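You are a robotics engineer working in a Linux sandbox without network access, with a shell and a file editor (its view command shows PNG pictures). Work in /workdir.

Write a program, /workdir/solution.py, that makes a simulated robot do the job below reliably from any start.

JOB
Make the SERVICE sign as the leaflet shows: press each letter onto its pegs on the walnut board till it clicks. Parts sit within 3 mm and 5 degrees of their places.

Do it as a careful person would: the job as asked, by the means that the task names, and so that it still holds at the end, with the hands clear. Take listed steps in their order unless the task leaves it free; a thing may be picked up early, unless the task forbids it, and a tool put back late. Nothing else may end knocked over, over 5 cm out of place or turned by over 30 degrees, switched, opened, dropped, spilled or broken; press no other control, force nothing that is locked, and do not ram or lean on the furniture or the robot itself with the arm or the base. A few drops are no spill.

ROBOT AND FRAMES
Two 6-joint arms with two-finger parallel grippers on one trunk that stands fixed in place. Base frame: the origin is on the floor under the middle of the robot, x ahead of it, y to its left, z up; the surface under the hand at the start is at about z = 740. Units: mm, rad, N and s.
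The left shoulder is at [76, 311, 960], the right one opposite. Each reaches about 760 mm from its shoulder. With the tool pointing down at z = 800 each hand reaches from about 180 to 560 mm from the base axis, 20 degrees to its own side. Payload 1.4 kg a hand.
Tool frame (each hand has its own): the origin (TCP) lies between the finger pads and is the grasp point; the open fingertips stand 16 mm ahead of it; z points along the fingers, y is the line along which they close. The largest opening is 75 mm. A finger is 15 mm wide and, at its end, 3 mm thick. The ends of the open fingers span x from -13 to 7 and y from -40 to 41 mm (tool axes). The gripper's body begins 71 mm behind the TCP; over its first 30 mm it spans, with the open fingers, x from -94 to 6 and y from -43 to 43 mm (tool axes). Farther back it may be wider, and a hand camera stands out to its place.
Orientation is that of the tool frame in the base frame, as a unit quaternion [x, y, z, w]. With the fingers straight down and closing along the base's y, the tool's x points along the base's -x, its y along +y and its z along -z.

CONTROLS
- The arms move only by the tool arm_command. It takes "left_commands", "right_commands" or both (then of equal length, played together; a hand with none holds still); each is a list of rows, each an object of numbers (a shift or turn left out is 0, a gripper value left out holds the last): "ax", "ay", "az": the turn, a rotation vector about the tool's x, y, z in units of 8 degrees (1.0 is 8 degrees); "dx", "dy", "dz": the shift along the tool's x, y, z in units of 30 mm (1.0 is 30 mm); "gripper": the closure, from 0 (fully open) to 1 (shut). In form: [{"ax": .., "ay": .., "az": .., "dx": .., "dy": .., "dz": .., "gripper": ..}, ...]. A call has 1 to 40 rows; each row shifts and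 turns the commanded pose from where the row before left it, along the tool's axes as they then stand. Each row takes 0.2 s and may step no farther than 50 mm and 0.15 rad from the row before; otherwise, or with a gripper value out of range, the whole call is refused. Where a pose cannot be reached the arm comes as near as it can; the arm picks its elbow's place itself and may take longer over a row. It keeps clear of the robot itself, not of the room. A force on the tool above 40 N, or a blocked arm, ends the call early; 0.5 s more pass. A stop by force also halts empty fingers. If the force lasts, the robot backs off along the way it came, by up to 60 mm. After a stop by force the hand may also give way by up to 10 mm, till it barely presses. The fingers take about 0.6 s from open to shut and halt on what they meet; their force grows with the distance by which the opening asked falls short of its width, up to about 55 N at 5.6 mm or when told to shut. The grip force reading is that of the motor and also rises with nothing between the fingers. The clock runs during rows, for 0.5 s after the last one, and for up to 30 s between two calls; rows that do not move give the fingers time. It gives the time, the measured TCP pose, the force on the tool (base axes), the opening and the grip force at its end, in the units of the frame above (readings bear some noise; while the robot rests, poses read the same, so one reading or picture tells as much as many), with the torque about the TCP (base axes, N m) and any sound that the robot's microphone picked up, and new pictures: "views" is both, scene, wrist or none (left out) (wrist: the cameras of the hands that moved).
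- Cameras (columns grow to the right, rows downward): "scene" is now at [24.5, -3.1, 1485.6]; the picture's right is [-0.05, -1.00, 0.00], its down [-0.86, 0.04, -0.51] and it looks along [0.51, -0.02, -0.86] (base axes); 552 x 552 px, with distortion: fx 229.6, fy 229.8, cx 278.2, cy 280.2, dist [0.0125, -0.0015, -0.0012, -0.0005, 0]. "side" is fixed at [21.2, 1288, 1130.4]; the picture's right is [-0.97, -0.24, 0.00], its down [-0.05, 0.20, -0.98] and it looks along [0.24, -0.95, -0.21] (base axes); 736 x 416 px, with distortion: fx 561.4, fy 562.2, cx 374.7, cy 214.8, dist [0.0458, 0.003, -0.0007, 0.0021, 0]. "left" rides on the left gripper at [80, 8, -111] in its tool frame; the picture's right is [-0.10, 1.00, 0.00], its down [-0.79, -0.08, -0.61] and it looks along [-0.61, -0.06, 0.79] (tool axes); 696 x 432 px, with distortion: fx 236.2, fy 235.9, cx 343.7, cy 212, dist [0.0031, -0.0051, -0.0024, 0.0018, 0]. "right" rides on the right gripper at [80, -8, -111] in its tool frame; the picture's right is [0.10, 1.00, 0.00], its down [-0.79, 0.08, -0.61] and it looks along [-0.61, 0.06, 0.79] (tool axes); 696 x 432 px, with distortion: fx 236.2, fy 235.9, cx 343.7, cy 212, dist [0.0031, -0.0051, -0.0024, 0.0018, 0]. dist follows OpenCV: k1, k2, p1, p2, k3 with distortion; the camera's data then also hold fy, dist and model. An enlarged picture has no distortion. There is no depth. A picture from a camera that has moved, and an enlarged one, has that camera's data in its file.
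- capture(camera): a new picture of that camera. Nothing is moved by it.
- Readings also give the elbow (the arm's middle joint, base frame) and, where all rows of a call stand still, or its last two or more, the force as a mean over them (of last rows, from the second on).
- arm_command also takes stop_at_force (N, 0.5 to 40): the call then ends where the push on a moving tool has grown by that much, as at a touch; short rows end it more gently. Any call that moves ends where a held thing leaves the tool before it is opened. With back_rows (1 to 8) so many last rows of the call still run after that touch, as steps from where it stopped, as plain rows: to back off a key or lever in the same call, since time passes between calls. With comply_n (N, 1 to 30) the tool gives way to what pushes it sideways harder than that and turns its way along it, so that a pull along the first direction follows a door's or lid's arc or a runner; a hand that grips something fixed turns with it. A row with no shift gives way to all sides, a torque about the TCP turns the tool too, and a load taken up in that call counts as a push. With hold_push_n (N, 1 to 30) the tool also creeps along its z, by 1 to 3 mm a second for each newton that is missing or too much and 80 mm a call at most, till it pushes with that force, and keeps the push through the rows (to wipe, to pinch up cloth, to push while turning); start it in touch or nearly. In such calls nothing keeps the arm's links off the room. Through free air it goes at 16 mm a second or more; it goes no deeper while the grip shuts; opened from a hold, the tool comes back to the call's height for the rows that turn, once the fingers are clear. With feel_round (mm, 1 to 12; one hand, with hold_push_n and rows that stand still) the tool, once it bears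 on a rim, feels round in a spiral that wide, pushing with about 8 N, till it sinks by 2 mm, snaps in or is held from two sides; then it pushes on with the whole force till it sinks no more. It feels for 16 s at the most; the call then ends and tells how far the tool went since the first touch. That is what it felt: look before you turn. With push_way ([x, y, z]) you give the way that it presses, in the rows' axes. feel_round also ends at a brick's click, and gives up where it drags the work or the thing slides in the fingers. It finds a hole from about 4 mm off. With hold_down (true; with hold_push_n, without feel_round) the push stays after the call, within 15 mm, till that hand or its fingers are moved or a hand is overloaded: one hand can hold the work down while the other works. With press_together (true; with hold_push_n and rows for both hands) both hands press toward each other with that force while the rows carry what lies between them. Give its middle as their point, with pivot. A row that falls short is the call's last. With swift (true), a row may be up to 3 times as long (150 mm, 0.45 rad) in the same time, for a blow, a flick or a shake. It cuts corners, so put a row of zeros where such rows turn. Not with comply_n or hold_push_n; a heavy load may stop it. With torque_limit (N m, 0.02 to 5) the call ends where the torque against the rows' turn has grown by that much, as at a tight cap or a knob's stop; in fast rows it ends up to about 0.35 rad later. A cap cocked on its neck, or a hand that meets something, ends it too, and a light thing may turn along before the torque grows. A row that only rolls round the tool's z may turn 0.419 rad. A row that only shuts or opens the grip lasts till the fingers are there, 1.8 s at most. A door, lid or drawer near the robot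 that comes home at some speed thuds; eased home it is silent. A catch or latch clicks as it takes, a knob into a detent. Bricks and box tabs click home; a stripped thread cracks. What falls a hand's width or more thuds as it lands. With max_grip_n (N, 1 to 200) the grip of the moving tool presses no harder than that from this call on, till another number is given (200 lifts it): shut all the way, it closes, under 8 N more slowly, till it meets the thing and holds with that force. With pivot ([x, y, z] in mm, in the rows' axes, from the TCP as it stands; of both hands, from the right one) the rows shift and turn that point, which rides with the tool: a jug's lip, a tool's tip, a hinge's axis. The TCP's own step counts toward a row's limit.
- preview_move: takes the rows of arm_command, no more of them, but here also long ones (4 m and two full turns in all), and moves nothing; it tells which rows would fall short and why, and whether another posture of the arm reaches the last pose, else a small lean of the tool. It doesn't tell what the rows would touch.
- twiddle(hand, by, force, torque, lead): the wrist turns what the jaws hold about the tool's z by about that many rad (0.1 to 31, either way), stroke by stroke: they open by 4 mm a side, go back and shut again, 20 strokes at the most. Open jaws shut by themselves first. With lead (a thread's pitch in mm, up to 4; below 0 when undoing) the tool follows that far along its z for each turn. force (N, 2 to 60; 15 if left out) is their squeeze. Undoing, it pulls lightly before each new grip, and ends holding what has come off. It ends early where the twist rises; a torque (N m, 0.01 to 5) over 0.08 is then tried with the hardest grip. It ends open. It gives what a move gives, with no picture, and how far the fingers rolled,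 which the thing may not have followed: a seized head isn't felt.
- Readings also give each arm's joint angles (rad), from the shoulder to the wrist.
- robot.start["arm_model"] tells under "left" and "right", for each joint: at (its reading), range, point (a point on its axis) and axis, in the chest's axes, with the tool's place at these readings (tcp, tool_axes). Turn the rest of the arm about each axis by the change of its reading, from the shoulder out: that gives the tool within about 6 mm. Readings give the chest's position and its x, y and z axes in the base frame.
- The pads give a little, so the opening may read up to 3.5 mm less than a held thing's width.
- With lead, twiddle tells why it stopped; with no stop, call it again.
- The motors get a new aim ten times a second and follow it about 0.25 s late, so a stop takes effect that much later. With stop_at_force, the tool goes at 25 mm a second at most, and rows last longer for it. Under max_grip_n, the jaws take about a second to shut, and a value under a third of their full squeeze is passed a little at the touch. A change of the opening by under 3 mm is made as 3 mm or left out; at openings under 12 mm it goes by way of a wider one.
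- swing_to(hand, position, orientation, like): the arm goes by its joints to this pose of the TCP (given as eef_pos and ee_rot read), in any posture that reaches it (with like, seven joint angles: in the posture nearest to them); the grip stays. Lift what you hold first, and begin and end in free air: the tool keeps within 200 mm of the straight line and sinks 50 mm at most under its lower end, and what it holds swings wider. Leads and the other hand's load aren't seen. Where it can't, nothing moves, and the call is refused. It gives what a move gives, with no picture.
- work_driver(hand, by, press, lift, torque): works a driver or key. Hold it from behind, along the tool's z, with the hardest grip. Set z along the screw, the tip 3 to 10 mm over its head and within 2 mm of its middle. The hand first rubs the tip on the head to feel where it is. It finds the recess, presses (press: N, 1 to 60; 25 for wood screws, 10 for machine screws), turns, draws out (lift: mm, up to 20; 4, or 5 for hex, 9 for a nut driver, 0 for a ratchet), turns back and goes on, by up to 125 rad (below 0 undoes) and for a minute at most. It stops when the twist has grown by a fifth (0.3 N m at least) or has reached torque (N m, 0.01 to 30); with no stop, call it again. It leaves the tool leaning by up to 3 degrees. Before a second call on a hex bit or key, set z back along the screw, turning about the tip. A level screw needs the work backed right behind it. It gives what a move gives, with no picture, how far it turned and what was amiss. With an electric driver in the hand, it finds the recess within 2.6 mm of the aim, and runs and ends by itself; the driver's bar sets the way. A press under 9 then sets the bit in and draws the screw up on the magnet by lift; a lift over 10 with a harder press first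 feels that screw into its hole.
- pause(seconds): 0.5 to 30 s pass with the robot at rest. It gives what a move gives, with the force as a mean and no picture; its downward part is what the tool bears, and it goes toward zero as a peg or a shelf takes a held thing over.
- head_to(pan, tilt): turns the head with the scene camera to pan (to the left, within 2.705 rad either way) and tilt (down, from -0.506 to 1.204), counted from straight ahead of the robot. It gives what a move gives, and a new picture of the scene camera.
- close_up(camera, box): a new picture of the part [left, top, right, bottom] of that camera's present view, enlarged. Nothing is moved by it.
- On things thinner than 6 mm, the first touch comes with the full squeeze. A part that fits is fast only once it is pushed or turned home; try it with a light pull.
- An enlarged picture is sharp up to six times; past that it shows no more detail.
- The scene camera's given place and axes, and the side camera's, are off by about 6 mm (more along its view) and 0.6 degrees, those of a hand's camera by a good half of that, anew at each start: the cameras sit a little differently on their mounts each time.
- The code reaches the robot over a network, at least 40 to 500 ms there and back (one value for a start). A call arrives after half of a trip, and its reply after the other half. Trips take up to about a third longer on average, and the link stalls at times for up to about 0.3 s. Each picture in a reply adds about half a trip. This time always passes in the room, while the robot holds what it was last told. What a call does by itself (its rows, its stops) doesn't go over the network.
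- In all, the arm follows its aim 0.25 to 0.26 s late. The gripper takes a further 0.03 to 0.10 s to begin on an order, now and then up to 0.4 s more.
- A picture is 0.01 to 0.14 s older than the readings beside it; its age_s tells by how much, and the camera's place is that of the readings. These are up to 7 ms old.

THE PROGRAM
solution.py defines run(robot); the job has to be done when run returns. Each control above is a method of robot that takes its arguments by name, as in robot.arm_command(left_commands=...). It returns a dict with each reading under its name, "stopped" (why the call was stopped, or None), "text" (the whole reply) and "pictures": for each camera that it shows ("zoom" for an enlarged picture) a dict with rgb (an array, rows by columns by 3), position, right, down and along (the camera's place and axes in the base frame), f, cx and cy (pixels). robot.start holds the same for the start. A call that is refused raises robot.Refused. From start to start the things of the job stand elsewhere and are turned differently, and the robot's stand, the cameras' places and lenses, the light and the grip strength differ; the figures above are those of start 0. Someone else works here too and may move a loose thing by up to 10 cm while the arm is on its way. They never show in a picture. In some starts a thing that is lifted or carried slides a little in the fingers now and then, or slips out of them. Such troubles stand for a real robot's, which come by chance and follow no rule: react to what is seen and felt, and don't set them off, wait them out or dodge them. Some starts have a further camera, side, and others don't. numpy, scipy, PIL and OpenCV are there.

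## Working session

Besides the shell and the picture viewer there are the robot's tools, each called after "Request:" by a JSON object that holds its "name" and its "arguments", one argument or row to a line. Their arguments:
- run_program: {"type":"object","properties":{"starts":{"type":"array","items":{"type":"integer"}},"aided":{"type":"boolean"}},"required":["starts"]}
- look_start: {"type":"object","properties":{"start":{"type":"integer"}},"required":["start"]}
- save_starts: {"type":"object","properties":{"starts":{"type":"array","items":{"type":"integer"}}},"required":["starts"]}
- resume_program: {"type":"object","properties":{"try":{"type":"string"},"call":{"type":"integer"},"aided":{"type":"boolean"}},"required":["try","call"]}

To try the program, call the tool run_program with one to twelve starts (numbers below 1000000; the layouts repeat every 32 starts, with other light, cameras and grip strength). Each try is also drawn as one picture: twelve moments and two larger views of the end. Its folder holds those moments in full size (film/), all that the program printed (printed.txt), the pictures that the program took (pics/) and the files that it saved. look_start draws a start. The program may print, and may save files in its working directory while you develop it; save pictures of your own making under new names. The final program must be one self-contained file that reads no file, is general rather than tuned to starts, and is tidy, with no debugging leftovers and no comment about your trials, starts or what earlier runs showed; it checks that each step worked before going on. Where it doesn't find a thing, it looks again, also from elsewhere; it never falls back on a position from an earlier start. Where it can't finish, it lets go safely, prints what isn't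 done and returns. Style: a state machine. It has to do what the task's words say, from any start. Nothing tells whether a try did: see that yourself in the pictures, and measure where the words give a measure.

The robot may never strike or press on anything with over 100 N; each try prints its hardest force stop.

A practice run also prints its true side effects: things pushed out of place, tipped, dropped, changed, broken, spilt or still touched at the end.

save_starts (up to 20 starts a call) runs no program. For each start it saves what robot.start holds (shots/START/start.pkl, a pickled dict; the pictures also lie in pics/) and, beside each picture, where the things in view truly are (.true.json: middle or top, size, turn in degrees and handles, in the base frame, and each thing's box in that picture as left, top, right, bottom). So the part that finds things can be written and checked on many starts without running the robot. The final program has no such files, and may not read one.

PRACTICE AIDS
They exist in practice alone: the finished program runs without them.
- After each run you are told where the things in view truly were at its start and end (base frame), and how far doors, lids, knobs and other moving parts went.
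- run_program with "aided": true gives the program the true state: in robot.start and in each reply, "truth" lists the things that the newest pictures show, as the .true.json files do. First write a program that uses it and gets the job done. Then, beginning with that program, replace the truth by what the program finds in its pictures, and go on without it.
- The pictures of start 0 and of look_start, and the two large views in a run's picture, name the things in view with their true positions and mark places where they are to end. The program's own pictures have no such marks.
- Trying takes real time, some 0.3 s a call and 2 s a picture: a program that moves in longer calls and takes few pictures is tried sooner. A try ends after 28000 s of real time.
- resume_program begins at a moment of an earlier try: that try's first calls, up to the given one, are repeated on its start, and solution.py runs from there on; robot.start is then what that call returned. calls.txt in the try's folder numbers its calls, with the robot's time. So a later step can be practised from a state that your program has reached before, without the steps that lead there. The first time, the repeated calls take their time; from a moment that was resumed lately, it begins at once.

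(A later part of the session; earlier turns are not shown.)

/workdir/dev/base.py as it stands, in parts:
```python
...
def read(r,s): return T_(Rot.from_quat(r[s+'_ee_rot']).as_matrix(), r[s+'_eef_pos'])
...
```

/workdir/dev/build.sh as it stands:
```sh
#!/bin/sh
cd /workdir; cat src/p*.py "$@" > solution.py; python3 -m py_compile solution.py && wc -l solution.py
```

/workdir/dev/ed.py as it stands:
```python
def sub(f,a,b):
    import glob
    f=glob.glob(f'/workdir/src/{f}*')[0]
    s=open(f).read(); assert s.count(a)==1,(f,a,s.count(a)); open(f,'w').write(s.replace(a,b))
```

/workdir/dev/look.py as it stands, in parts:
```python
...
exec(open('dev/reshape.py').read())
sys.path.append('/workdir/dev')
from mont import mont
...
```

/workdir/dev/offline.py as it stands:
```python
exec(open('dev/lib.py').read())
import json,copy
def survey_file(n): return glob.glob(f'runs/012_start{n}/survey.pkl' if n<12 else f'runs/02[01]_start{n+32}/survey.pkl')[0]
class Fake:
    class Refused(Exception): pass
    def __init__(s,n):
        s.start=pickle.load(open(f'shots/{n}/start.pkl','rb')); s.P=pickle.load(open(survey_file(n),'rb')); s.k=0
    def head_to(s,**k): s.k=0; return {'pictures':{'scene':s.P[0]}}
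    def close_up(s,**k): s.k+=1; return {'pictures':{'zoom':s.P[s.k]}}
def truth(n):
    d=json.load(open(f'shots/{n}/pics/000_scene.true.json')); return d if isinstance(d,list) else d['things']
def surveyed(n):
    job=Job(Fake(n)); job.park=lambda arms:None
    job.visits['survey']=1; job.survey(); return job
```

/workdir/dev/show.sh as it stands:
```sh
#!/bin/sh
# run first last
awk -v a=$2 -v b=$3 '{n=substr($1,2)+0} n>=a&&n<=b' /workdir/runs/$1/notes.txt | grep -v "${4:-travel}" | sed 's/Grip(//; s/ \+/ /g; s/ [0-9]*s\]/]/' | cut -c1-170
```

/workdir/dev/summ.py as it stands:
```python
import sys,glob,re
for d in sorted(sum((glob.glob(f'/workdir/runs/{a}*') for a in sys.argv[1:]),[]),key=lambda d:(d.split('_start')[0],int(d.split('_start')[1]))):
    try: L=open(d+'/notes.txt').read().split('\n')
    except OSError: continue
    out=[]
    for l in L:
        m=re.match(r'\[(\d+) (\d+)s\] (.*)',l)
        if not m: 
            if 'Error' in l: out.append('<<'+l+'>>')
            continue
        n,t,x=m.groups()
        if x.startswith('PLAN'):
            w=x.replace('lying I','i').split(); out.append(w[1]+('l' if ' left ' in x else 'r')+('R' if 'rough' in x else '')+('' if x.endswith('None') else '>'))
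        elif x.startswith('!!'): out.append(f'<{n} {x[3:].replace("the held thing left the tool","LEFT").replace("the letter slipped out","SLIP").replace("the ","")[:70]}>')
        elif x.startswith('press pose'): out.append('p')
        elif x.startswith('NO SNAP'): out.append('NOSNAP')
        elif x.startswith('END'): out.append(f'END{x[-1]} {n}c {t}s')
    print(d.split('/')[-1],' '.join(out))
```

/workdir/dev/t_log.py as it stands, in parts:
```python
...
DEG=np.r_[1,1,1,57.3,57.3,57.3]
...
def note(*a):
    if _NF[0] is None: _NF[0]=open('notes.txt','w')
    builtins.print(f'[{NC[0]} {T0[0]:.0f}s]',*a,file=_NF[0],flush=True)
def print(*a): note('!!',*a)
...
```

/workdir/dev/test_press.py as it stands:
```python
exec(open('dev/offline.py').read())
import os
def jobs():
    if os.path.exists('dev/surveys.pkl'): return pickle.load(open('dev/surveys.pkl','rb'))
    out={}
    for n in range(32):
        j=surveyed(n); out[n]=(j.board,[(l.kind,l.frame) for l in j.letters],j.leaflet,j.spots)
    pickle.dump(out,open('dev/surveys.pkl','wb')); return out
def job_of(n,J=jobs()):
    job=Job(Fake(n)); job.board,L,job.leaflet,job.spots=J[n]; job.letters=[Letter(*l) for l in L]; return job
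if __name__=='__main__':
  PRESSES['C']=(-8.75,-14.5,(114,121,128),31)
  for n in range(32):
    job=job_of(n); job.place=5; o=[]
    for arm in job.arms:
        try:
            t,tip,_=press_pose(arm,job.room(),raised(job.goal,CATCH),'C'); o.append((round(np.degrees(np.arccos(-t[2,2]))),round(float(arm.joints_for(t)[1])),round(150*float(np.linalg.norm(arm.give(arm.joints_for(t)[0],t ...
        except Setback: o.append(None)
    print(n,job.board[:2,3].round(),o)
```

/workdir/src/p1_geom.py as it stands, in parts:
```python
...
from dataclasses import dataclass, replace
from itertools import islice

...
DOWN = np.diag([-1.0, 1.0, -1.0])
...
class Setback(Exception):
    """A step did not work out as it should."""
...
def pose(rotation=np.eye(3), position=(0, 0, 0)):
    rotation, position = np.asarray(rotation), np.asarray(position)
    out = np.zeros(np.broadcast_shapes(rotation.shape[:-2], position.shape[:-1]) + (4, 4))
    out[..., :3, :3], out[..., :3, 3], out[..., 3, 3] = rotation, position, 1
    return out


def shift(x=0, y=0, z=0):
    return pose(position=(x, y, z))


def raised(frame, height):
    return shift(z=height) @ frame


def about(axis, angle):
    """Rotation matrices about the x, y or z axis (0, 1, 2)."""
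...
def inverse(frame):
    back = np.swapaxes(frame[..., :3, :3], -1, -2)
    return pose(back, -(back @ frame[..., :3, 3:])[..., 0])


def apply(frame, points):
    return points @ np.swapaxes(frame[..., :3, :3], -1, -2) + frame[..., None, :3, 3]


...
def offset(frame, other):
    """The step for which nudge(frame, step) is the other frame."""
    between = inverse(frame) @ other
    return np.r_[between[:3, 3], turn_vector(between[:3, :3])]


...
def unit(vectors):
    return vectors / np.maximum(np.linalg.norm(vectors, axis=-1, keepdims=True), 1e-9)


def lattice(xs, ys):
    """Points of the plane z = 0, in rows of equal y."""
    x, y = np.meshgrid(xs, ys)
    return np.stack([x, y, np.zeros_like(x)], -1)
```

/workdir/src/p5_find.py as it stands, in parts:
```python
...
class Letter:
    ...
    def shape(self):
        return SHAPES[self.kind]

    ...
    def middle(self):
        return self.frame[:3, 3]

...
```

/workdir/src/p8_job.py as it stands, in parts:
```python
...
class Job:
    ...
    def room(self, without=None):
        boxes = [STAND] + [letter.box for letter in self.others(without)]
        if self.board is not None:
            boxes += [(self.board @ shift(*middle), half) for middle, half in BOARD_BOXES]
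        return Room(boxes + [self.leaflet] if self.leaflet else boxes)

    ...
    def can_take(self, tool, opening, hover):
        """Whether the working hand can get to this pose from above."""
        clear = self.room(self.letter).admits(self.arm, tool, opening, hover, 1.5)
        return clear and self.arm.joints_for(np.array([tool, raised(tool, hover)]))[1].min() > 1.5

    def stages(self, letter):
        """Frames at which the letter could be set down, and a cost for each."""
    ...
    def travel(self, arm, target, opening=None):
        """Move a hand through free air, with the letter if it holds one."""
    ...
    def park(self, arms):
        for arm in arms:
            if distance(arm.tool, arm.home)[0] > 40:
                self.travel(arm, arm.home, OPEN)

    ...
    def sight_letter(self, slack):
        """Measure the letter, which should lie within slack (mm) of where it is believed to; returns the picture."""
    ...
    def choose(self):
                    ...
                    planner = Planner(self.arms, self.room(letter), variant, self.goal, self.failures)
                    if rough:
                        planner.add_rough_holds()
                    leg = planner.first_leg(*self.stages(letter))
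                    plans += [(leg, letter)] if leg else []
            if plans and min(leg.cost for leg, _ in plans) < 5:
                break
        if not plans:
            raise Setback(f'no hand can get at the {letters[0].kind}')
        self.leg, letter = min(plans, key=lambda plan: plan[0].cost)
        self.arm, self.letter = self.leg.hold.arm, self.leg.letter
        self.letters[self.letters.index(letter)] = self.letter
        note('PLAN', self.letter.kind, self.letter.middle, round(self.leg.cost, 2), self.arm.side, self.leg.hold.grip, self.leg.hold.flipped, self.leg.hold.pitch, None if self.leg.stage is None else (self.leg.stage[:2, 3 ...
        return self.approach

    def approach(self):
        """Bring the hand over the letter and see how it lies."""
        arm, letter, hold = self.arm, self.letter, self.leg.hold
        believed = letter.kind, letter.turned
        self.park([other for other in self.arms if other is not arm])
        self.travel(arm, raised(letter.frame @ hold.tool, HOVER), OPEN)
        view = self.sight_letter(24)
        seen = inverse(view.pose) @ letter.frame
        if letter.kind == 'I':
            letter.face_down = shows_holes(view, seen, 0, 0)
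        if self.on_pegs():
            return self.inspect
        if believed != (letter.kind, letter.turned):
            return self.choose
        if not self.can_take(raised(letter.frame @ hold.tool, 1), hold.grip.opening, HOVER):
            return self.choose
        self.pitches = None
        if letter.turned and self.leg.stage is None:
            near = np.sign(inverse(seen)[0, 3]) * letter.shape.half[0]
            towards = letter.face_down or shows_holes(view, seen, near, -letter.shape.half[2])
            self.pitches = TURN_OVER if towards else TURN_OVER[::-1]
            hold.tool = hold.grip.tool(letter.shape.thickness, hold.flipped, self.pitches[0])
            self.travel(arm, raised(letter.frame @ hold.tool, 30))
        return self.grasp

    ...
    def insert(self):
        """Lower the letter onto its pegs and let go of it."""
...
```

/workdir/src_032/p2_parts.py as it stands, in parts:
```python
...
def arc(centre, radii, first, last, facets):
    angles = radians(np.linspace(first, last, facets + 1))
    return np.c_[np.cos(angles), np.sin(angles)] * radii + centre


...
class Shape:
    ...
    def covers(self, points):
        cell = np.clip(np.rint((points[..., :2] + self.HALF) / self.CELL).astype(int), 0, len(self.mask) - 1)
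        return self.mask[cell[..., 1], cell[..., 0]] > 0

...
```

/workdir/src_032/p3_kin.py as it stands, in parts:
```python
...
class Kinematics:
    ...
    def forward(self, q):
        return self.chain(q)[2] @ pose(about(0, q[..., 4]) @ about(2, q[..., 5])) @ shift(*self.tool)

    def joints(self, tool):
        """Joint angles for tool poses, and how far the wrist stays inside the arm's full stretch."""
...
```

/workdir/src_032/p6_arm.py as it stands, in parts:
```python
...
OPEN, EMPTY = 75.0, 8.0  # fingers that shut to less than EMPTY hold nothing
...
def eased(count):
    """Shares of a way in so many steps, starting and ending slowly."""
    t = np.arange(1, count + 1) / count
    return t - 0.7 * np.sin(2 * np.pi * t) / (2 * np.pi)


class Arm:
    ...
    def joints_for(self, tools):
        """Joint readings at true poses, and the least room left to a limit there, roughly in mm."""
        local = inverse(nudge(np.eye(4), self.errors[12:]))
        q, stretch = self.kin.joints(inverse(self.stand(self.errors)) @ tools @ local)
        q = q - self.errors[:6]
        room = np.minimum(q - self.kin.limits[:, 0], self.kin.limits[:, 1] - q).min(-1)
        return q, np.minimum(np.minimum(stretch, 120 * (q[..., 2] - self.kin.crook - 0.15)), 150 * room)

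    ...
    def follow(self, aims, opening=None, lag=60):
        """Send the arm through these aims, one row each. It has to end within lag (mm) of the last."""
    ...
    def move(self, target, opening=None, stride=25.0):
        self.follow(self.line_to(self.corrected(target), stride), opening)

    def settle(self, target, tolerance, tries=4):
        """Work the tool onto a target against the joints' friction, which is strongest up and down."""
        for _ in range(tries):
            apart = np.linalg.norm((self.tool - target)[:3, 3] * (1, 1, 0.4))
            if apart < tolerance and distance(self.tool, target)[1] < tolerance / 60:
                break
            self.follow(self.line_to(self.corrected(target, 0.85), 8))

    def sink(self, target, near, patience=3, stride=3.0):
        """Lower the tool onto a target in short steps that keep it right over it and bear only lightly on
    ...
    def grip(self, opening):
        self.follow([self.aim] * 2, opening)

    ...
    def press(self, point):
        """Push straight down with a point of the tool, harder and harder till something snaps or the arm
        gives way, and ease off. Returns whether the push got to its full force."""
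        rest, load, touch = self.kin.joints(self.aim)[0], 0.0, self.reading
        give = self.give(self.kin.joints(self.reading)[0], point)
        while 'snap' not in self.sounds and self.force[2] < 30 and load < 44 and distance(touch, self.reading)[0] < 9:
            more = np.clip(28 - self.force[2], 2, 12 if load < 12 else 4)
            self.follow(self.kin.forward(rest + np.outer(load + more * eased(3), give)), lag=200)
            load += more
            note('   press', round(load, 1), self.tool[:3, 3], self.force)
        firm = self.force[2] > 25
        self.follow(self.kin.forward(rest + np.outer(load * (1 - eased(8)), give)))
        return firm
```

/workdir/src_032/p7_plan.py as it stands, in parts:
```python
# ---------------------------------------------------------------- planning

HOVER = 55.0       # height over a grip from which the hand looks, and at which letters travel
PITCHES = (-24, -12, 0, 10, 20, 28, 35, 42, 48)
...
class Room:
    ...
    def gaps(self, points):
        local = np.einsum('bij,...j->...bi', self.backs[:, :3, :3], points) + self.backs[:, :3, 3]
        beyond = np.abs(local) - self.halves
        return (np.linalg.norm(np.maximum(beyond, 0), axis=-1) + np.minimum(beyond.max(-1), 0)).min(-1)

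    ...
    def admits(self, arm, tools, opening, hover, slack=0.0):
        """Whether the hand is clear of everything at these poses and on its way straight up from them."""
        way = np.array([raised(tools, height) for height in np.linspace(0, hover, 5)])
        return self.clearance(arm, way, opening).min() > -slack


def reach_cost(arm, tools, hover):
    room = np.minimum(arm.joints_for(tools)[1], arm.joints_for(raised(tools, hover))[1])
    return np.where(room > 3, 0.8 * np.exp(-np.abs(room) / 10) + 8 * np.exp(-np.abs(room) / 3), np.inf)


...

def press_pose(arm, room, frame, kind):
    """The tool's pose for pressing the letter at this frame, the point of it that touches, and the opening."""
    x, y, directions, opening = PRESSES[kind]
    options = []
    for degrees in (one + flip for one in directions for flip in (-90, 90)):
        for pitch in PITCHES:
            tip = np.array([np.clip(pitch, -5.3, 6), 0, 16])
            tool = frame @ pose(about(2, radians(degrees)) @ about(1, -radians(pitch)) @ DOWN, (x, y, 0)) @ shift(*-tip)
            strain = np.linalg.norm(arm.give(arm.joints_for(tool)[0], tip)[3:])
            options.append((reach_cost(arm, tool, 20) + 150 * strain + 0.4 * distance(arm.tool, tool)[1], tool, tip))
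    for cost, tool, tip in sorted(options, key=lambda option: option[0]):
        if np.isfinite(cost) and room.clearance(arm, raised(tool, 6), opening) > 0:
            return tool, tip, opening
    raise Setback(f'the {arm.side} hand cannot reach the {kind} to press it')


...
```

```bash
cd /workdir && cat > /tmp/e2.py <<'EOF'
import sys; sys.path.insert(0,'/workdir/dev')
from ed import sub
sub('p6','''

# ---------------------------------------------------------------- planning''','') if False else None
sub('p6','''        self.follow(self.kin.forward(rest + np.outer(load * (1 - eased(8)), give)))
        return firm
''','''        self.follow(self.kin.forward(rest + np.outer(load * (1 - eased(8)), give)))
        return firm

    def wipe(self, point, way, load=7.0):
        """Bear on something with a point of the tool, move along this way, and ease off."""
        count = int(np.linalg.norm(way) / 4) + 1
        shares, loads = np.r_[np.zeros(4), eased(count), np.ones(4)], np.r_[eased(4), np.ones(count), 1 - eased(4)]
        path = self.joints_for(pose(position=np.outer(shares, way)) @ self.tool)[0]
        give = np.array([self.give(q, point) for q in path])
        self.follow(self.kin.forward(path - path[0] + self.kin.joints(self.aim)[0] + load * loads[:, None] * give))
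''')
sub('p7','''def press_pose(arm, room, frame, kind):''','''def fingertip(heading, pitch):
    """The tool's pose with the lowest point of its shut fingers at the origin, and that point of the tool."""
    tip = np.array([np.clip(pitch, -5.3, 6), 0, 16])
    return pose(about(2, heading) @ about(1, -radians(pitch)) @ DOWN) @ shift(*-tip), tip


def plan_drag(arms, room, letter, spots):
    """How to slide a letter to one of these spots with a fingertip on its face.
    Returns the arm, the tool's pose in the letter's frame, the point of it that touches, and the way."""
    grid = lattice(np.arange(-28, 29, 3.5), np.arange(-29, 30, 3.625)).reshape(-1, 3)
    inner = grid[letter.shape.covers(grid[:, None] + np.c_[arc(0, 5.5, 0, 360, 8), np.zeros(9)]).all(1)]
    outline = apply(letter.frame, letter.shape.rim.points[::3] - (0, 0, 3))
    ways = (spots - letter.middle) * (1, 1, 0)
    lengths = np.linalg.norm(ways, axis=1)
    options = []
    for way in ways[(lengths > 50) & (lengths < 160)]:
        if room.gaps(outline + np.linspace(0, 1, 12)[:, None, None] * way).min() < min(room.gaps(outline).min() - 1, 3):
            continue
        for arm in arms:
            out = letter.middle - arm.kin.base
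            ease = np.linalg.norm(way) / 200 + np.exp((np.linalg.norm((out + way)[:2]) - 620) / 40)
            for swing, pitch in product((0, -0.5, 0.5), (0, 20, 35, 48, 56, 61)):
                tool, tip = fingertip(np.arctan2(out[1], out[0]) + swing, pitch)
                tools = pose(position=apply(letter.frame, inner)) @ tool
                costs = (reach_cost(arm, tools, HOVER) + reach_cost(arm, shift(*way) @ tools, HOVER)
                         + np.linalg.norm(inner, axis=1) / 60 + ease + pitch / 100)
                options.append((costs.min(), arm, tools[costs.argmin()], tip, way))
    for cost, arm, tool, tip, way in sorted(options, key=lambda option: option[0]):
        if np.isfinite(cost) and room.admits(arm, pose(position=np.linspace(0, way, 5)) @ tool, 0, HOVER):
            return arm, inverse(letter.frame) @ tool, tip, way
    raise Setback(f'no hand can get at the {letter.kind}')


def press_pose(arm, room, frame, kind):''')
sub('p7','''            tip = np.array([np.clip(pitch, -5.3, 6), 0, 16])
            tool = frame @ pose(about(2, radians(degrees)) @ about(1, -radians(pitch)) @ DOWN, (x, y, 0)) @ shift(*-tip)
''','''            tool, tip = fingertip(radians(degrees), pitch)
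            tool = frame @ shift(x, y) @ tool
''')
sub('p1','from itertools import islice','from itertools import islice, product')
sub('p8','''            raise Setback(f'no hand can get at the {letters[0].kind}')
''','''            self.letter = letters[self.visits['drag'] % len(letters)]
            return self.drag
''')
sub('p8','''    def approach(self):''','''    def drag(self):
        """Slide a letter that no hand can grip to a handier place."""
        letter = self.letter
        spots = np.unique(self.stages(letter)[0][:, :3, 3], axis=0)
        self.arm, touch, tip, way = plan_drag(self.arms, self.room(letter), letter, spots)
        note('DRAG', letter.kind, letter.middle, self.arm.side, touch[:3, 3], np.degrees(np.arccos(-touch[2, 2])), way)
        arm = self.arm
        self.park([other for other in self.arms if other is not arm])
        self.travel(arm, raised(letter.frame @ touch, HOVER), OPEN)
        self.sight_letter(24)
        target = letter.frame @ touch
        if not self.can_take(target, 0, HOVER):
            return self.choose
        arm.move(raised(target, 14), 0)
        arm.settle(raised(target, 10), 1.5)
        arm.sink(raised(target, -2), 1.0, 2)
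        arm.wipe(tip, way)
        note('wiped', offset(shift(*way) @ target, arm.tool) * DEG, arm.force)
        letter.frame = shift(*way) @ letter.frame
        arm.move(raised(arm.tool, HOVER), stride=12)
        arm.grip(OPEN)
        self.sight_letter(24)
        note('dragged', letter.middle)
        return self.choose

    def approach(self):''')
EOF
python3 /tmp/e2.py; cat > /tmp/f27.py <<'EOF'
exec(open('dev/test_press.py').read().split("if __name__")[0])
job=job_of(27); job.place=6
l=[l for l in job.letters if l.middle[0]>700][0]
t=time.time()
spots = np.unique(job.stages(l)[0][:, :3, 3], axis=0)
arm,touch,tip,way=plan_drag(job.arms,job.room(l),l,spots); print(arm.side,touch,tip,way,time.time()-t, arm.joints_for(l.frame@touch), np.degrees(np.arccos(-touch[2, 2])))
EOF
python3 /tmp/f27.py
cat > dev/t_drag.py <<'EOF'
class JOB(Job):
    def choose(s):
        far=[l for l in s.letters if l.name=='E' and l.middle[0]>700]
        if far and s.visits['drag']<3: s.place=1; s.letter=far[0]; return s.drag
        if s.place<2:
            s.place=1; s.letters=[l for l in s.letters if l.name!='E' or l.middle[1]<0]
            return super().choose()
        return s.finish
EOF
dev/build.sh dev/t_log.py dev/t_drag.py
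```

```text
right [[ -0.43  -0.63   0.64 -21.68]
 [ -0.35   0.77   0.52 -13.52]
 [ -0.83   0.    -0.56  13.92]
 [  0.     0.     0.     1.  ]] [ 6.  0. 16.] [-141.33  -29.19    0.  ] 0.403336763381958 (array([-0.25,  1.32,  0.82,  0.02,  0.  ,  0.  ]), np.float64(21.508170313342475)) 56.0
1878 solution.py
```

Request:
{"name": "run_program", "arguments": {
  "starts": [27,59,91]
}}

```text
start 27: the program ran to its end; ended at 784 s after 398 calls; force stops 3, the hardest at 40 N; side effects: none; picture: runs/034_start27/film.png
truly, at the start (base frame, mm): letter s middle [506.0, 264.0, 749.0], turned 1.0 degrees; letter e middle [572.0, 473.0, 749.0], turned -55.0 degrees; letter r middle [337.0, -234.0, 749.0], turned -177.0 degrees; letter v middle [346.0, -528.0, 749.0], turned -143.0 degrees; letter i middle [504.0, 358.0, 747.0], turned -162.0 degrees; letter c middle [383.0, 123.0, 749.0], turned 77.0 degrees; letter e middle [753.0, -476.0, 749.0], turned -53.0 degrees; letter f middle [512.0, -392.0, 749.0], turned -96.0 degrees
truly, at the end (base frame, mm): letter s middle [506.0, 264.0, 749.0], turned 1.0 degrees; letter e middle [572.0, 473.0, 749.0], turned -55.0 degrees; letter r middle [337.0, -234.0, 749.0], turned -177.0 degrees; letter v middle [346.0, -528.0, 749.0], turned -143.0 degrees; letter i middle [504.0, 358.0, 747.0], turned -162.0 degrees; letter c middle [383.0, 123.0, 749.0], turned 77.0 degrees; letter e middle [759.0, -484.0, 749.0], turned -40.0 degrees
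placed 1

start 59: the program ran to its end; ended at 676 s after 370 calls; force stops 1, the hardest at 40 N; side effects: none; picture: runs/034_start59/film.png
truly, at the start (base frame, mm): letter s middle [506.0, 264.0, 749.0], turned 1.0 degrees; letter e middle [572.0, 473.0, 749.0], turned -55.0 degrees; letter r middle [337.0, -234.0, 749.0], turned -177.0 degrees; letter v middle [346.0, -528.0, 749.0], turned -143.0 degrees; letter i middle [504.0, 358.0, 747.0], turned -162.0 degrees; letter c middle [383.0, 123.0, 749.0], turned 77.0 degrees; letter e middle [753.0, -476.0, 749.0], turned -53.0 degrees; letter f middle [512.0, -392.0, 749.0], turned -96.0 degrees
truly, at the end (base frame, mm): letter s middle [506.0, 264.0, 749.0], turned 1.0 degrees; letter e middle [572.0, 473.0, 749.0], turned -55.0 degrees; letter r middle [337.0, -234.0, 749.0], turned -177.0 degrees; letter v middle [346.0, -528.0, 749.0], turned -143.0 degrees; letter i middle [504.0, 358.0, 747.0], turned -162.0 degrees; letter c middle [383.0, 123.0, 749.0], turned 77.0 degrees; letter e middle [335.0, -144.0, 749.0], turned -115.0 degrees
placed 1

start 91: the program ran to its end; ended at 476 s after 241 calls; force stops 1, the hardest at 40 N; side effects: none; picture: runs/034_start91/film.png
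truly, at the start (base frame, mm): letter s middle [506.0, 264.0, 749.0], turned 1.0 degrees; letter e middle [572.0, 473.0, 749.0], turned -55.0 degrees; letter r middle [337.0, -234.0, 749.0], turned -177.0 degrees; letter v middle [346.0, -528.0, 749.0], turned -143.0 degrees; letter i middle [504.0, 358.0, 747.0], turned -162.0 degrees; letter c middle [383.0, 123.0, 749.0], turned 77.0 degrees; letter e middle [753.0, -476.0, 749.0], turned -53.0 degrees; letter f middle [512.0, -392.0, 749.0], turned -96.0 degrees
truly, at the end (base frame, mm): letter s middle [506.0, 264.0, 749.0], turned 1.0 degrees; letter e middle [572.0, 473.0, 749.0], turned -55.0 degrees; letter r middle [337.0, -234.0, 749.0], turned -177.0 degrees; letter v middle [346.0, -528.0, 749.0], turned -143.0 degrees; letter i middle [504.0, 358.0, 747.0], turned -162.0 degrees; letter c middle [383.0, 123.0, 749.0], turned 77.0 degrees; letter e middle [532.0, 44.0, 772.0], turned -90.0 degrees
placed 2
```

```bash
cd /workdir && python3 dev/summ.py 034; dev/show.sh 034_start27 15 90 | head -90; grep -h "wiped\|dragged\|DRAG" runs/034_start{59,91}/notes.txt | cut -c1-150
```

```text
034_start27 <45 drag: right arm: it fell short> <46 recover: right arm: it fell short> <71 drag: right arm: it fell short> <72 recover: right arm: it fell short> <98 drag: right arm: it fell short> <99 recover: right arm: it fell short> <125 drag: right arm: it fell short> <126 recover: right arm: it fell short> <154 drag: right arm: stopped in row 16 (right hand): force on tool passed > <177 drag: right arm: it fell short> <178 recover: right arm: it fell short> <200 drag: right arm: it fell short> <201 recover: right arm: it fell short> <229 drag: right arm: it fell short> <230 recover: right arm: it fell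 short> <252 drag: right arm: it fell short> <253 recover: right arm: it fell short> <277 drag: right arm: stopped in row 15 (right hand): force on tool passed > <305 drag: right arm: it fell short> <306 recover: right arm: it fell short> <330 drag: E is not where it was> <349 drag: right arm: it fell short> <350 recover: right arm: it fell short> <375 drag: E is not where it was> <396 drag: right arm: stopped in row 15 (right hand): force on tool passed > END1 398c 784s
034_start59 <37 drag: right arm: it fell short> <38 recover: right arm: it fell short> <63 drag: right arm: it fell short> <64 recover: right arm: it fell short> <91 drag: right arm: it fell short> <92 recover: right arm: it fell short> <116 drag: right arm: it fell short> <117 recover: right arm: it fell short> <137 drag: right arm: it fell short> <138 recover: right arm: it fell short> <160 drag: right arm: it fell short> <161 recover: right arm: it fell short> <182 drag: right arm: it fell short> <183 recover: right arm: it fell short> <208 drag: right arm: stopped in row 14 (right hand): force on tool passed > <234 drag: right arm: it fell short> <235 recover: right arm: it fell short> <262 drag: right arm: it fell short> <263 recover: right arm: it fell short> <286 drag: right arm: it fell short> <287 recover: right arm: it fell short> <310 drag: right arm: it fell short> <311 recover: right arm: it fell short> <336 drag: right arm: stopped in row 40 (right hand): arm was blocked (hand> Er> El <369 grasp: E is not where it was> END1 370c 676s
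034_start91 <38 drag: right arm: it fell short> <39 recover: right arm: it fell short> <62 drag: right arm: it fell short> <63 recover: right arm: it fell short> <85 drag: right arm: stopped in row 16 (right hand): force on tool passed > <114 drag: E is not where it was> <134 drag: right arm: it fell short> <164 drag: right arm: it fell short> Er> El p END2 241c 476s
[17] board 0.68 [12.26 9.11 -4.81 -1.03 -1.1 -5.55]
[17] arch (0, 0, 0) 78.2
[19] board 0.9 [-0.88 -0.58 3.06 0.53 0.51 -0.23]
[19] arch (0, 0, 0) 70.6
[21] board 0.82 [ 1.32 1.29 1.35 -0.1 0.03 -0.14]
[21] errors True [ 81.65 -8.72 -109.9 ] [ 0.15 0.27 -0.38 -0.63 -1.03 -5.54] [-0.4 0. -0.28] [-0.13 -0.08 0.01]
[21] arch (0, 0, 0) 69.5
[22] DRAG E [ 756.44 -477.67 759. ] right [-21.68 -17.14 13.92] 56.0 [-146.44 -32.33 0. ]
[22] arch (0, 0, 0) 37.2
[24] letter E 0.97 0.96 [ 2.11 8.58 2.25 0.74 -0.99 0.36]
[30] sink [ 1.02 0.22 10.83] [0.8 0.3 0.3]
[31] sink [ 0.62 -0.39 9.53] [-2.7 0.8 0.8]
[32] sink [ 1.51 1.02 10.62] [-0.8 -0.3 0.5]
[33] sink [-0.08 -0.39 8.72] [ 0.2 -0.8 -0.5]
[34] sink [ 0.22 -0.38 6.71] [-1.4 1.1 0.7]
[35] sink [ 0.91 -0.48 5.92] [ 0.9 0.5 -0.4]
[36] sink [0.61 0.02 3.42] [ 0.6 -0.1 0.4]
[37] sink [ 2.09 -0.87 3.54] [-1.4 0.8 1.2]
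[38] sink [ 1.4 -0.37 3.83] [ 2.5 -1. -0.3]
[39] sink [ 0.8 -0.07 3.22] [-1.7 0.6 1.3]
[40] sink [ 1.2 -0.17 3.23] [-1.6 1. 1.3]
[41] sink [ 2.1 -0.07 3.03] [0. 0. 1.5]
[42] sink [ 2.01 -0.27 3.43] [ 2.5 -1.4 0. ]
[43] sink [3.08 0.64 2.04] [-3.8 0.8 2.9]
[44] sink [ 1.1 -1.27 2.42] [-0.1 -0.3 2.4]
[45] !! drag: right arm: it fell short
[46] !! recover: right arm: it fell short
[48] arch (0, 0, 0) 33.7
[53] survey [535.73 -69. 760.7 ] [('lying I', [510.0, 358.0, 754.0]), ('C', [387.0, 125.0, 759.0]), ('S', [512.0, 264.0, 759.0]), ('V', [347.0, -526.0, 759.0]), ('R', [33
[53] DRAG E [ 758.1 -479.49 759. ] right [-21.98 -16.74 13.92] 56.0 [-148.1 -0.51 0. ]
[53] arch (0, 0, 0) 37.3
[55] letter E 0.97 0.96 [ 0.18 7.28 -0.65 0.09 -0.13 0.39]
[58] sink [ 1.52 0.17 12.13] [ 0.6 -0.5 0.5]
[59] sink [0.73 0.77 9.02] [ 2.8 -1.2 -0.5]
[60] sink [-0.37 -0.13 5.91] [ 0.2 -0.1 0.9]
[61] sink [ 1.34 -0.23 3.73] [-1.9 0.3 -0.7]
[62] sink [ 1.03 -2.23 4.54] [ 3.2 -0.5 0. ]
[63] sink [ 3.11 -0.02 4.07] [1.8 0. 0.3]
[64] sink [ 1.9 -0.12 3.83] [-1.3 0.7 1.6]
[65] sink [1.61 0.38 3.82] [ 0.1 -0.1 1.2]
[66] sink [ 0.12 -0.03 3.71] [ 0.6 -0.9 1.5]
[67] sink [0.91 0.28 4.21] [ 3.1 -1.9 1.2]
[68] sink [ 1.31 -0.42 3.33] [-0.8 1.3 1.8]
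[69] sink [ 1.23 -0.73 3.24] [-0.3 -0.1 1.6]
[70] sink [ 0.84 -0.13 3.24] [-0.2 0.2 3. ]
[71] !! drag: right arm: it fell short
[72] !! recover: right arm: it fell short
[74] arch (0, 0, 0) 24.7
[79] survey [535.73 -69. 760.7 ] [('lying I', [510.0, 358.0, 754.0]), ('C', [387.0, 125.0, 759.0]), ('V', [347.0, -526.0, 759.0]), ('S', [512.0, 264.0, 759.0]), ('L', [66
[79] DRAG E [ 758.38 -479.67 759. ] right [-22.02 -16.7 13.92] 56.0 [-148.38 -0.33 0. ]
[79] arch (0, 0, 0) 37.3
[81] letter E 0.97 0.96 [0.48 7.17 0.13 0.18 0.02 0.38]
[86] sink [-0.41 -0.07 9.74] [-1.2 -0.7 -0.4]
[87] sink [-0.02 -0.47 10.75] [-1.3 0.1 0.7]
[88] sink [0.28 0.23 9.65] [-1.3 0.7 0.5]
[89] sink [0.18 0.43 7.04] [-1.2 0.9 1.4]
[90] sink [0.65 0.24 5.22] [ 0. -0.2 -0.2]
[22 58s] DRAG E [ 752.17 -481.37  759.  ] right [-21.69 -17.13  13.92] 56.0 [-142.17  -28.63    0.  ]
[45 98s] DRAG E [ 752.08 -481.35  759.  ] right [-21.69 -17.13  13.92] 56.0 [-142.08  -28.65    0.  ]
[71 143s] DRAG E [ 752.22 -481.42  759.  ] right [-21.7  -17.11  13.92] 56.0 [-142.22  -28.58    0.  ]
[99 189s] DRAG E [ 752.42 -481.52  759.  ] right [-21.7  -17.12  13.92] 56.0 [-142.42  -28.48    0.  ]
[124 234s] DRAG E [ 752.42 -481.54  759.  ] right [-21.7  -17.11  13.92] 56.0 [-142.42  -28.46    0.  ]
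[145 273s] DRAG E [ 752.58 -481.75  759.  ] right [-21.74 -17.07  13.92] 56.0 [-142.58    1.75    0.  ]
[168 315s] DRAG E [ 752.84 -482.04  759.  ] right [-21.79 -17.01  13.92] 56.0 [-142.84    2.04    0.  ]
[190 356s] DRAG E [ 753.06 -482.23  759.  ] right [-21.82 -16.97  13.92] 56.0 [-143.06    2.23    0.  ]
[215 395s] DRAG E [ 754.05 -482.83  759.  ] right [-21.91 -16.85  13.92] 56.0 [-144.05    2.83    0.  ]
[242 440s] DRAG E [ 754.24 -483.12  759.  ] right [-21.96 -16.78  13.92] 56.0 [-144.24    3.12    0.  ]
[270 487s] DRAG E [ 754.51 -483.37  759.  ] right [-21.98 -16.74  13.92] 56.0 [-144.51    3.37    0.  ]
[294 530s] DRAG E [ 754.78 -483.65  759.  ] right [-22.03 -16.69  13.92] 56.0 [-144.78    3.65    0.  ]
[318 573s] DRAG E [ 754.93 -483.79  759.  ] right [-22.05 -16.66  13.92] 56.0 [-144.93    3.79    0.  ]
[22 64s] DRAG E [ 767.23 -465.96  759.  ] right [-21.62 -20.84  13.92] 56.0 [-157.23  -14.04    0.  ]
[46 110s] DRAG E [ 767.28 -465.97  759.  ] right [-21.61 -17.22  13.92] 56.0 [-157.28  -14.03    0.  ]
[70 158s] DRAG E [ 767.61 -466.    759.  ] right [-21.62 -17.21  13.92] 56.0 [-157.61  -14.      0.  ]
[92 199s] DRAG E [ 767.74 -466.06  759.  ] right [-21.65 -17.18  13.92] 56.0 [-157.74  -13.94    0.  ]
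[111 240s] wiped [13.37  3.29  3.82 -1.01  1.55  0.2 ] [ 0.6  0.  -0.7]
[119 254s] DRAG E [ 767.84 -466.05  759.  ] right [-21.65 -17.18  13.92] 56.0 [-157.84  -13.95    0.  ]
[141 299s] DRAG E [ 768.41 -466.35  759.  ] right [-21.68 -17.14  13.92] 56.0 [-158.41  -13.65    0.  ]
```

```bash
cd /workdir && python3 - <<'EOF'
import pickle,numpy as np
np.set_printoptions(precision=2,suppress=True,linewidth=200)
L=pickle.load(open('runs/034_start27/log.pkl','rb'))
for n,name,k,out,_ in L:
    if n in (44,45,46,47,154):
        print(n,name,len(k.get('right_commands',[])),out['text'][:900].replace('\n',' | '))
        if n==45:
            for r in k['right_commands']: print(np.array(list(r.values())))
EOF
```

```text
44 arm_command 2 t: 94.2 | left_eef_pos: [105.7, 530.8, 997.2] | left_ee_rot: [-0.592, 0.805, 0.013, 0.031] | left_contact_force: [0.3, 0.6, 1.0] | left_torque: [-0.02, 0.0, -0.02] | left_opening: 75.0 | left_grasp_force: 0.0 | left_joint angles: [-1.372, -0.031, 0.0, 1.778, 1.33, 1.548, -0.105] | left_elbow: [62.0, 312.1, 1224.0] | right_eef_pos: [734.1, -468.4, 772.6] | right_ee_rot: [0.157, 0.867, -0.042, 0.472] | right_contact_force: [-0.1, -0.3, 2.4] | right_torque: [0.0, 0.01, 0.03] | right_opening: 0.0 | right_grasp_force: 42.4 | right_joint angles: [-0.248, 1.353, 0.0, 0.764, 0.038, 1.588, 0.101] | right_elbow: [328.7, -368.1, 1017.0] | right joints allow a turn about the tool's z of: [1.92, -2.094] | chest position: [-0.0, 0.2, 959.8] | chest axes: [[1.0, 0.0, 0.0001], [0.0, 1.0, 0.0], [-0.0001, 0.0, 1.0]] | head pan, tilt: [0.0, 1.052]
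45 arm_command 40 t: 103.0 | left_eef_pos: [105.6, 530.7, 997.2] | left_ee_rot: [-0.592, 0.805, 0.013, 0.031] | left_contact_force: [-0.2, 0.8, 0.0] | left_torque: [-0.02, -0.02, 0.02] | left_opening: 75.0 | left_grasp_force: 0.1 | left_joint angles: [-1.374, -0.031, 0.0, 1.778, 1.33, 1.548, -0.105] | left_elbow: [62.0, 312.1, 1224.0] | right_eef_pos: [586.6, -483.4, 751.9] | right_ee_rot: [0.149, 0.878, -0.02, 0.454] | right_contact_force: [3.8, 0.2, 3.7] | right_torque: [-0.02, -0.12, 0.01] | right_opening: 0.0 | right_grasp_force: 42.7 | right_joint angles: [-0.377, 0.911, 0.0, 1.772, -0.478, 1.438, 0.028] | right_elbow: [272.9, -384.2, 1122.0] | right joints allow a turn about the tool's z of: [2.094, -2.094] | chest position: [0.1, 0.3, 959.8] | chest axes: [[1.0, 0.0, 0.0], [0.0, 1.0, -0.0001], [0.0, 0.0001, 1.0]] | head pan, tilt: [0.0, 1.052]
[ 0.4  -0.04  0.06  0.02  0.2  -0.01]
[ 1.02 -0.1   0.13  0.06  0.53 -0.02]
[ 1.01 -0.1   0.15  0.06  0.53 -0.02]
[ 0.38 -0.04  0.07  0.02  0.2  -0.01]
[ 0.02 -0.02 -0.03 -0.   -0.    0.  ]
[ 0.02 -0.02 -0.03 -0.   -0.    0.  ]
[ 0.03 -0.02 -0.03 -0.   -0.    0.  ]
[ 0.03 -0.03 -0.04 -0.   -0.    0.  ]
[ 0.04 -0.03 -0.05 -0.   -0.    0.  ]
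[ 0.04 -0.04 -0.05 -0.   -0.    0.  ]
[ 0.05 -0.04 -0.06 -0.   -0.    0.  ]
[ 0.06 -0.05 -0.07 -0.   -0.    0.  ]
[ 0.06 -0.05 -0.08 -0.   -0.    0.  ]
[ 0.07 -0.06 -0.09 -0.   -0.    0.01]
[ 0.08 -0.07 -0.1  -0.   -0.    0.01]
[ 0.09 -0.08 -0.11 -0.   -0.    0.01]
[ 0.09 -0.08 -0.12 -0.01 -0.    0.01]
[ 0.1  -0.09 -0.13 -0.01 -0.    0.01]
[ 0.11 -0.09 -0.14 -0.01 -0.    0.01]
[ 0.11 -0.1  -0.14 -0.01 -0.01  0.01]
[ 0.11 -0.1  -0.15 -0.01 -0.01  0.01]
[ 0.12 -0.1  -0.15 -0.01 -0.01  0.01]
[ 0.12 -0.1  -0.15 -0.01 -0.01  0.01]
[ 0.12 -0.1  -0.15 -0.01 -0.01  0.01]
[ 0.11 -0.1  -0.15 -0.01 -0.01  0.01]
[ 0.11 -0.1  -0.14 -0.01 -0.01  0.01]
[ 0.11 -0.1  -0.14 -0.01 -0.01  0.01]
[ 0.1  -0.09 -0.13 -0.01 -0.01  0.01]
[ 0.1  -0.09 -0.13 -0.01 -0.01  0.01]
[ 0.09 -0.08 -0.12 -0.01 -0.01  0.01]
[ 0.08 -0.07 -0.11 -0.01 -0.    0.01]
[ 0.07 -0.07 -0.1  -0.01 -0.    0.01]
[ 0.07 -0.06 -0.09 -0.01 -0.    0.01]
[ 0.06 -0.05 -0.08 -0.   -0.    0.01]
[ 0.05 -0.05 -0.07 -0.   -0.    0.01]
[ 0.04 -0.04 -0.06 -0.   -0.    0.  ]
[ 0.04 -0.03 -0.05 -0.   -0.    0.  ]
[ 0.03 -0.03 -0.04 -0.   -0.    0.  ]
[ 0.03 -0.02 -0.04 -0.   -0.    0.  ]
[ 0.02 -0.02 -0.03 -0.   -0.    0.  ]
46 arm_command 9 t: 105.6 | left_eef_pos: [105.6, 530.7, 997.2] | left_ee_rot: [-0.592, 0.805, 0.013, 0.031] | left_contact_force: [-0.7, 0.0, 0.7] | left_torque: [0.03, -0.05, -0.03] | left_opening: 75.0 | left_grasp_force: 0.2 | left_joint angles: [-1.374, -0.031, 0.0, 1.778, 1.33, 1.548, -0.105] | left_elbow: [62.0, 312.1, 1224.0] | right_eef_pos: [545.1, -478.4, 755.8] | right_ee_rot: [0.174, 0.921, -0.016, 0.349] | right_contact_force: [-0.7, -0.2, -0.4] | right_torque: [-0.02, -0.04, -0.03] | right_opening: 0.0 | right_grasp_force: 42.6 | right_joint angles: [-0.386, 0.815, 0.0, 1.759, -0.141, 1.471, 0.024] |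 right_elbow: [257.0, -380.0, 1141.1] | right joints allow a turn about the tool's z of: [2.094, -2.094] | chest position: [0.1, 0.2, 959.8] | chest axes: [[1.0, 0.0, 0.0], [0.0, 1.0, 0.0], [0.0, 0.0, 1.0]] | head pan, tilt: [0.0, 1.052]
47 arm_command 9 t: 108.2 | left_eef_pos: [105.6, 530.7, 997.2] | left_ee_rot: [-0.592, 0.805, 0.013, 0.031] | left_contact_force: [0.4, 0.1, -0.5] | left_torque: [0.0, 0.04, 0.02] | left_opening: 75.0 | left_grasp_force: 0.0 | left_joint angles: [-1.374, -0.031, 0.0, 1.778, 1.33, 1.548, -0.105] | left_elbow: [62.0, 312.1, 1224.0] | right_eef_pos: [543.6, -479.2, 814.2] | right_ee_rot: [0.175, 0.921, -0.018, 0.347] | right_contact_force: [0.1, -0.1, -0.6] | right_torque: [0.02, -0.02, 0.0] | right_opening: 0.0 | right_grasp_force: 42.5 | right_joint angles: [-0.387, 0.674, 0.0, 1.73, 0.033, 1.477, 0.023] | right_elbow: [231.0, -369.9, 1166.0] | right joints allow a turn about the tool's z of: [2.094, -2.094] | chest position: [0.1, 0.2, 959.8] | chest axes: [[1.0, 0.0, 0.0], [0.0, 1.0, 0.0], [0.0, 0.0, 1.0]] | head pan, tilt: [0.0, 1.052]
154 arm_command 40 t: 303.9 | left_eef_pos: [105.4, 530.5, 997.3] | left_ee_rot: [-0.593, 0.805, 0.013, 0.031] | left_contact_force: [-0.5, 0.4, -0.7] | left_torque: [-0.01, -0.01, -0.01] | left_opening: 75.0 | left_grasp_force: 0.0 | left_joint angles: [-1.374, -0.033, 0.0, 1.78, 1.33, 1.548, -0.103] | left_elbow: [62.1, 310.9, 1224.2] | right_eef_pos: [709.4, -467.8, 758.4] | right_ee_rot: [0.157, 0.872, -0.039, 0.463] | right_contact_force: [0.4, -0.4, 1.2] | right_torque: [-0.03, -0.01, 0.0] | right_opening: 0.0 | right_grasp_force: 45.9 | right_joint angles: [-0.258, 1.258, 0.0, 1.005, -0.089, 1.574, 0.096] | right_elbow: [322.1, -369.1, 1041.0] | right joints allow a turn about the tool's z of: [1.92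, -2.094] | chest position: [0.1, 0.2, 959.8] | chest axes: [[1.0, 0.0, 0.0], [0.0, 1.0, 0.0], [0.0, 0.0, 1.0]] | head pan, tilt: [0.0, 1.052] | stops so far: 1, the hardest at 40 N | stopped in row 16 (right hand): the force on the tool passed its
```

```bash
cd /workdir && cat > /tmp/e3.py <<'EOF'
import sys,re; sys.path.insert(0,'/workdir/dev')
from ed import sub
s=open('/workdir/src/p6_arm.py').read(); i=s.index('\n    def wipe('); open('/workdir/src/p6_arm.py','w').write(s[:i]+'\n')
s=open('/workdir/src/p7_plan.py').read(); i=s.index('def plan_drag('); j=s.index('def press_pose(')
open('/workdir/src/p7_plan.py','w').write(s[:i]+'''def plan_drag(arms, room, letter, spots):
    """How to hook the shut fingertips behind a wall of a letter and draw it towards one of these spots.
    Returns the arm, the tool's pose in the letter's frame, and the way."""
    shape, to_letter = letter.shape, letter.frame[:3, :3].T
    grid = lattice(np.arange(-46, 47, 2.0), np.arange(-56, 57, 2.0)).reshape(-1, 3) - (0, 0, 8)
    outline = apply(letter.frame, shape.rim.points[::3] - (0, 0, 3))
    finger = np.array([(x, y, z) for x in (-6, 0, 6.5) for y in (-4.5, 4.5) for z in (17, 12, 7, 2)])
    ways = (spots - letter.middle) * (1, 1, 0)
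    options = []
    for way in sorted(ways[np.linalg.norm(ways, axis=1) > 50], key=np.linalg.norm)[:12]:
        way = unit(way) * min(np.linalg.norm(way), 80)
        if room.gaps(outline + np.linspace(0, way, 10)[:, None]).min() < min(room.gaps(outline).min() - 1, 3):
            continue
        ahead = about(2, np.array([-0.5, 0, 0.5])) @ to_letter @ unit(way)
        rays = shape.covers(grid[:, None, None] + ahead[:, None] * np.arange(2, 24, 2.0)[:, None])
        caught = rays.any(2).all(1) & ~shape.covers(grid)
        points = grid[caught]
        slack = np.abs(np.cross(ahead[1], points)[:, 2]) / 30 + rays[caught, 1].argmax(1) / 20
        for arm, swing, pitch in product(arms, (0, -0.35, 0.35), (0, 20, 35, 48, 56)):
            out = letter.middle - arm.kin.base
            tool = fingertip(np.arctan2(out[1], out[0]) + swing, pitch)[0]
            low = apply(tool, finger)
            fits = ~shape.covers(points[:, None] + low[low[:, 2] < 7] @ to_letter.T).any(1)
            tools = pose(position=apply(letter.frame, points[fits])) @ tool
            costs = reach_cost(arm, tools, HOVER) + reach_cost(arm, shift(*way) @ tools, HOVER) + slack[fits]
            if fits.any():
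                far = np.exp((np.linalg.norm((out + way)[:2]) - 640) / 30)
                options.append((costs.min() + far + pitch / 100, arm, tools[costs.argmin()], way))
    for cost, arm, tool, way in sorted(options, key=lambda option: option[0]):
        if np.isfinite(cost) and room.admits(arm, pose(position=np.linspace(0, way, 5)) @ tool, 0, HOVER):
            return arm, inverse(letter.frame) @ tool, way
    raise Setback(f'no hand can get at the {letter.kind}')


'''+s[j:])
s=open('/workdir/src/p8_job.py').read(); i=s.index('    def drag('); j=s.index('    def approach(')
open('/workdir/src/p8_job.py','w').write(s[:i]+'''    def drag(self):
        """Slide a letter that no hand can grip towards a handier place."""
        letter = self.letter
        spots = np.unique(self.stages(letter)[0][:, :3, 3], axis=0)
        arm, hook, way = plan_drag(self.arms, self.room(letter), letter, spots)
        note('DRAG', letter.kind, letter.middle, arm.side, apply(hook, np.array([(6, 0, 16)])), np.degrees(np.arccos(-hook[2, 2])), way, arm.joints_for(letter.frame @ hook)[1])
        self.arm = arm
        self.park([other for other in self.arms if other is not arm])
        self.travel(arm, raised(letter.frame @ hook, HOVER), OPEN)
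        self.sight_letter(24)
        target = letter.frame @ hook
        if not self.can_take(target, 0, HOVER):
            return self.choose
        arm.move(raised(target, 20), 0)
        arm.settle(raised(target, 14), 1.2, 6)
        if arm.sink(target, 1.0) > 6:
            raise Setback(f'the fingers do not get down behind the {letter.kind}')
        for share in eased(10):
            arm.move(shift(*share * way) @ target, stride=6)
            note('   drag', (arm.tool - shift(*share * way) @ target)[:3, 3], arm.force)
        arm.move(raised(arm.tool, HOVER), stride=12)
        return self.survey

'''+s[j:])
EOF
python3 /tmp/e3.py; cat > /tmp/f27.py <<'EOF'
exec(open('dev/test_press.py').read().split("if __name__")[0])
job=job_of(27); job.place=6
l=[l for l in job.letters if l.middle[0]>700][0]
F=l.frame.copy()
spots = np.unique(job.stages(l)[0][:, :3, 3], axis=0)
for kind in 'ESRVCI':
  l.kind=kind; row=[]
  for yaw in range(0,360,45):
    l.frame=F@pose(about(2,radians(yaw))); t=time.time()
    try:
        arm,touch,way=plan_drag(job.arms,job.room(l),l,spots); row.append((apply(touch,np.array([(6,0,16)]))[0,:2].round().tolist(),round(float(arm.joints_for(l.frame@touch)[1])),round(np.degrees(np.arccos(-touch[2, 2])))))
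    except Setback: row.append(None)
  print(kind,row,time.time()-t)
EOF
python3 /tmp/f27.py; dev/build.sh dev/t_log.py dev/t_drag.py
```

```text
E [None, ([2.0, 16.0], 5, 56), ([2.0, 14.0], 5, 56), ([-2.0, 12.0], 17, 56), None, ([2.0, -42.0], 10, 56), ([8.0, -14.0], 11, 56), ([2.0, -12.0], 17, 56)] 0.3511941432952881
S [([-14.0, -10.0], 23, 56), ([2.0, 14.0], 5, 56), ([26.0, 26.0], 8, 56), ([2.0, 12.0], 18, 56), ([14.0, 10.0], 23, 56), ([-2.0, -14.0], 5, 56), ([-26.0, -26.0], 8, 56), ([-2.0, -12.0], 18, 56)] 0.3285360336303711
R [None, ([-2.0, 10.0], 9, 56), ([-0.0, 12.0], 15, 56), ([-2.0, 12.0], 17, 56), ([-2.0, 12.0], 12, 56), ([4.0, -40.0], 12, 56), ([-4.0, -24.0], 22, 56), ([24.0, -20.0], 10, 56)] 0.3002762794494629
V [None, ([-2.0, 32.0], 10, 56), ([-0.0, 20.0], 21, 56), ([26.0, 8.0], 16, 56), ([2.0, 26.0], 11, 56), ([2.0, 30.0], 4, 56), ([-18.0, -30.0], 17, 56), None] 0.2554357051849365
C [([-0.0, -12.0], 13, 56), ([-2.0, -0.0], 8, 56), ([-0.0, 12.0], 15, 56), ([-0.0, 12.0], 18, 56), ([4.0, 10.0], 15, 56), ([0.0, 14.0], 4, 56), ([12.0, -8.0], 8, 56), ([0.0, -12.0], 18, 56)] 0.3299717903137207
I [None, None, ([16.0, 26.0], 15, 56), ([14.0, 10.0], 17, 56), None, None, ([-16.0, -26.0], 15, 56), ([-14.0, -10.0], 17, 56)] 0.2332286834716797
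1874 solution.py
```

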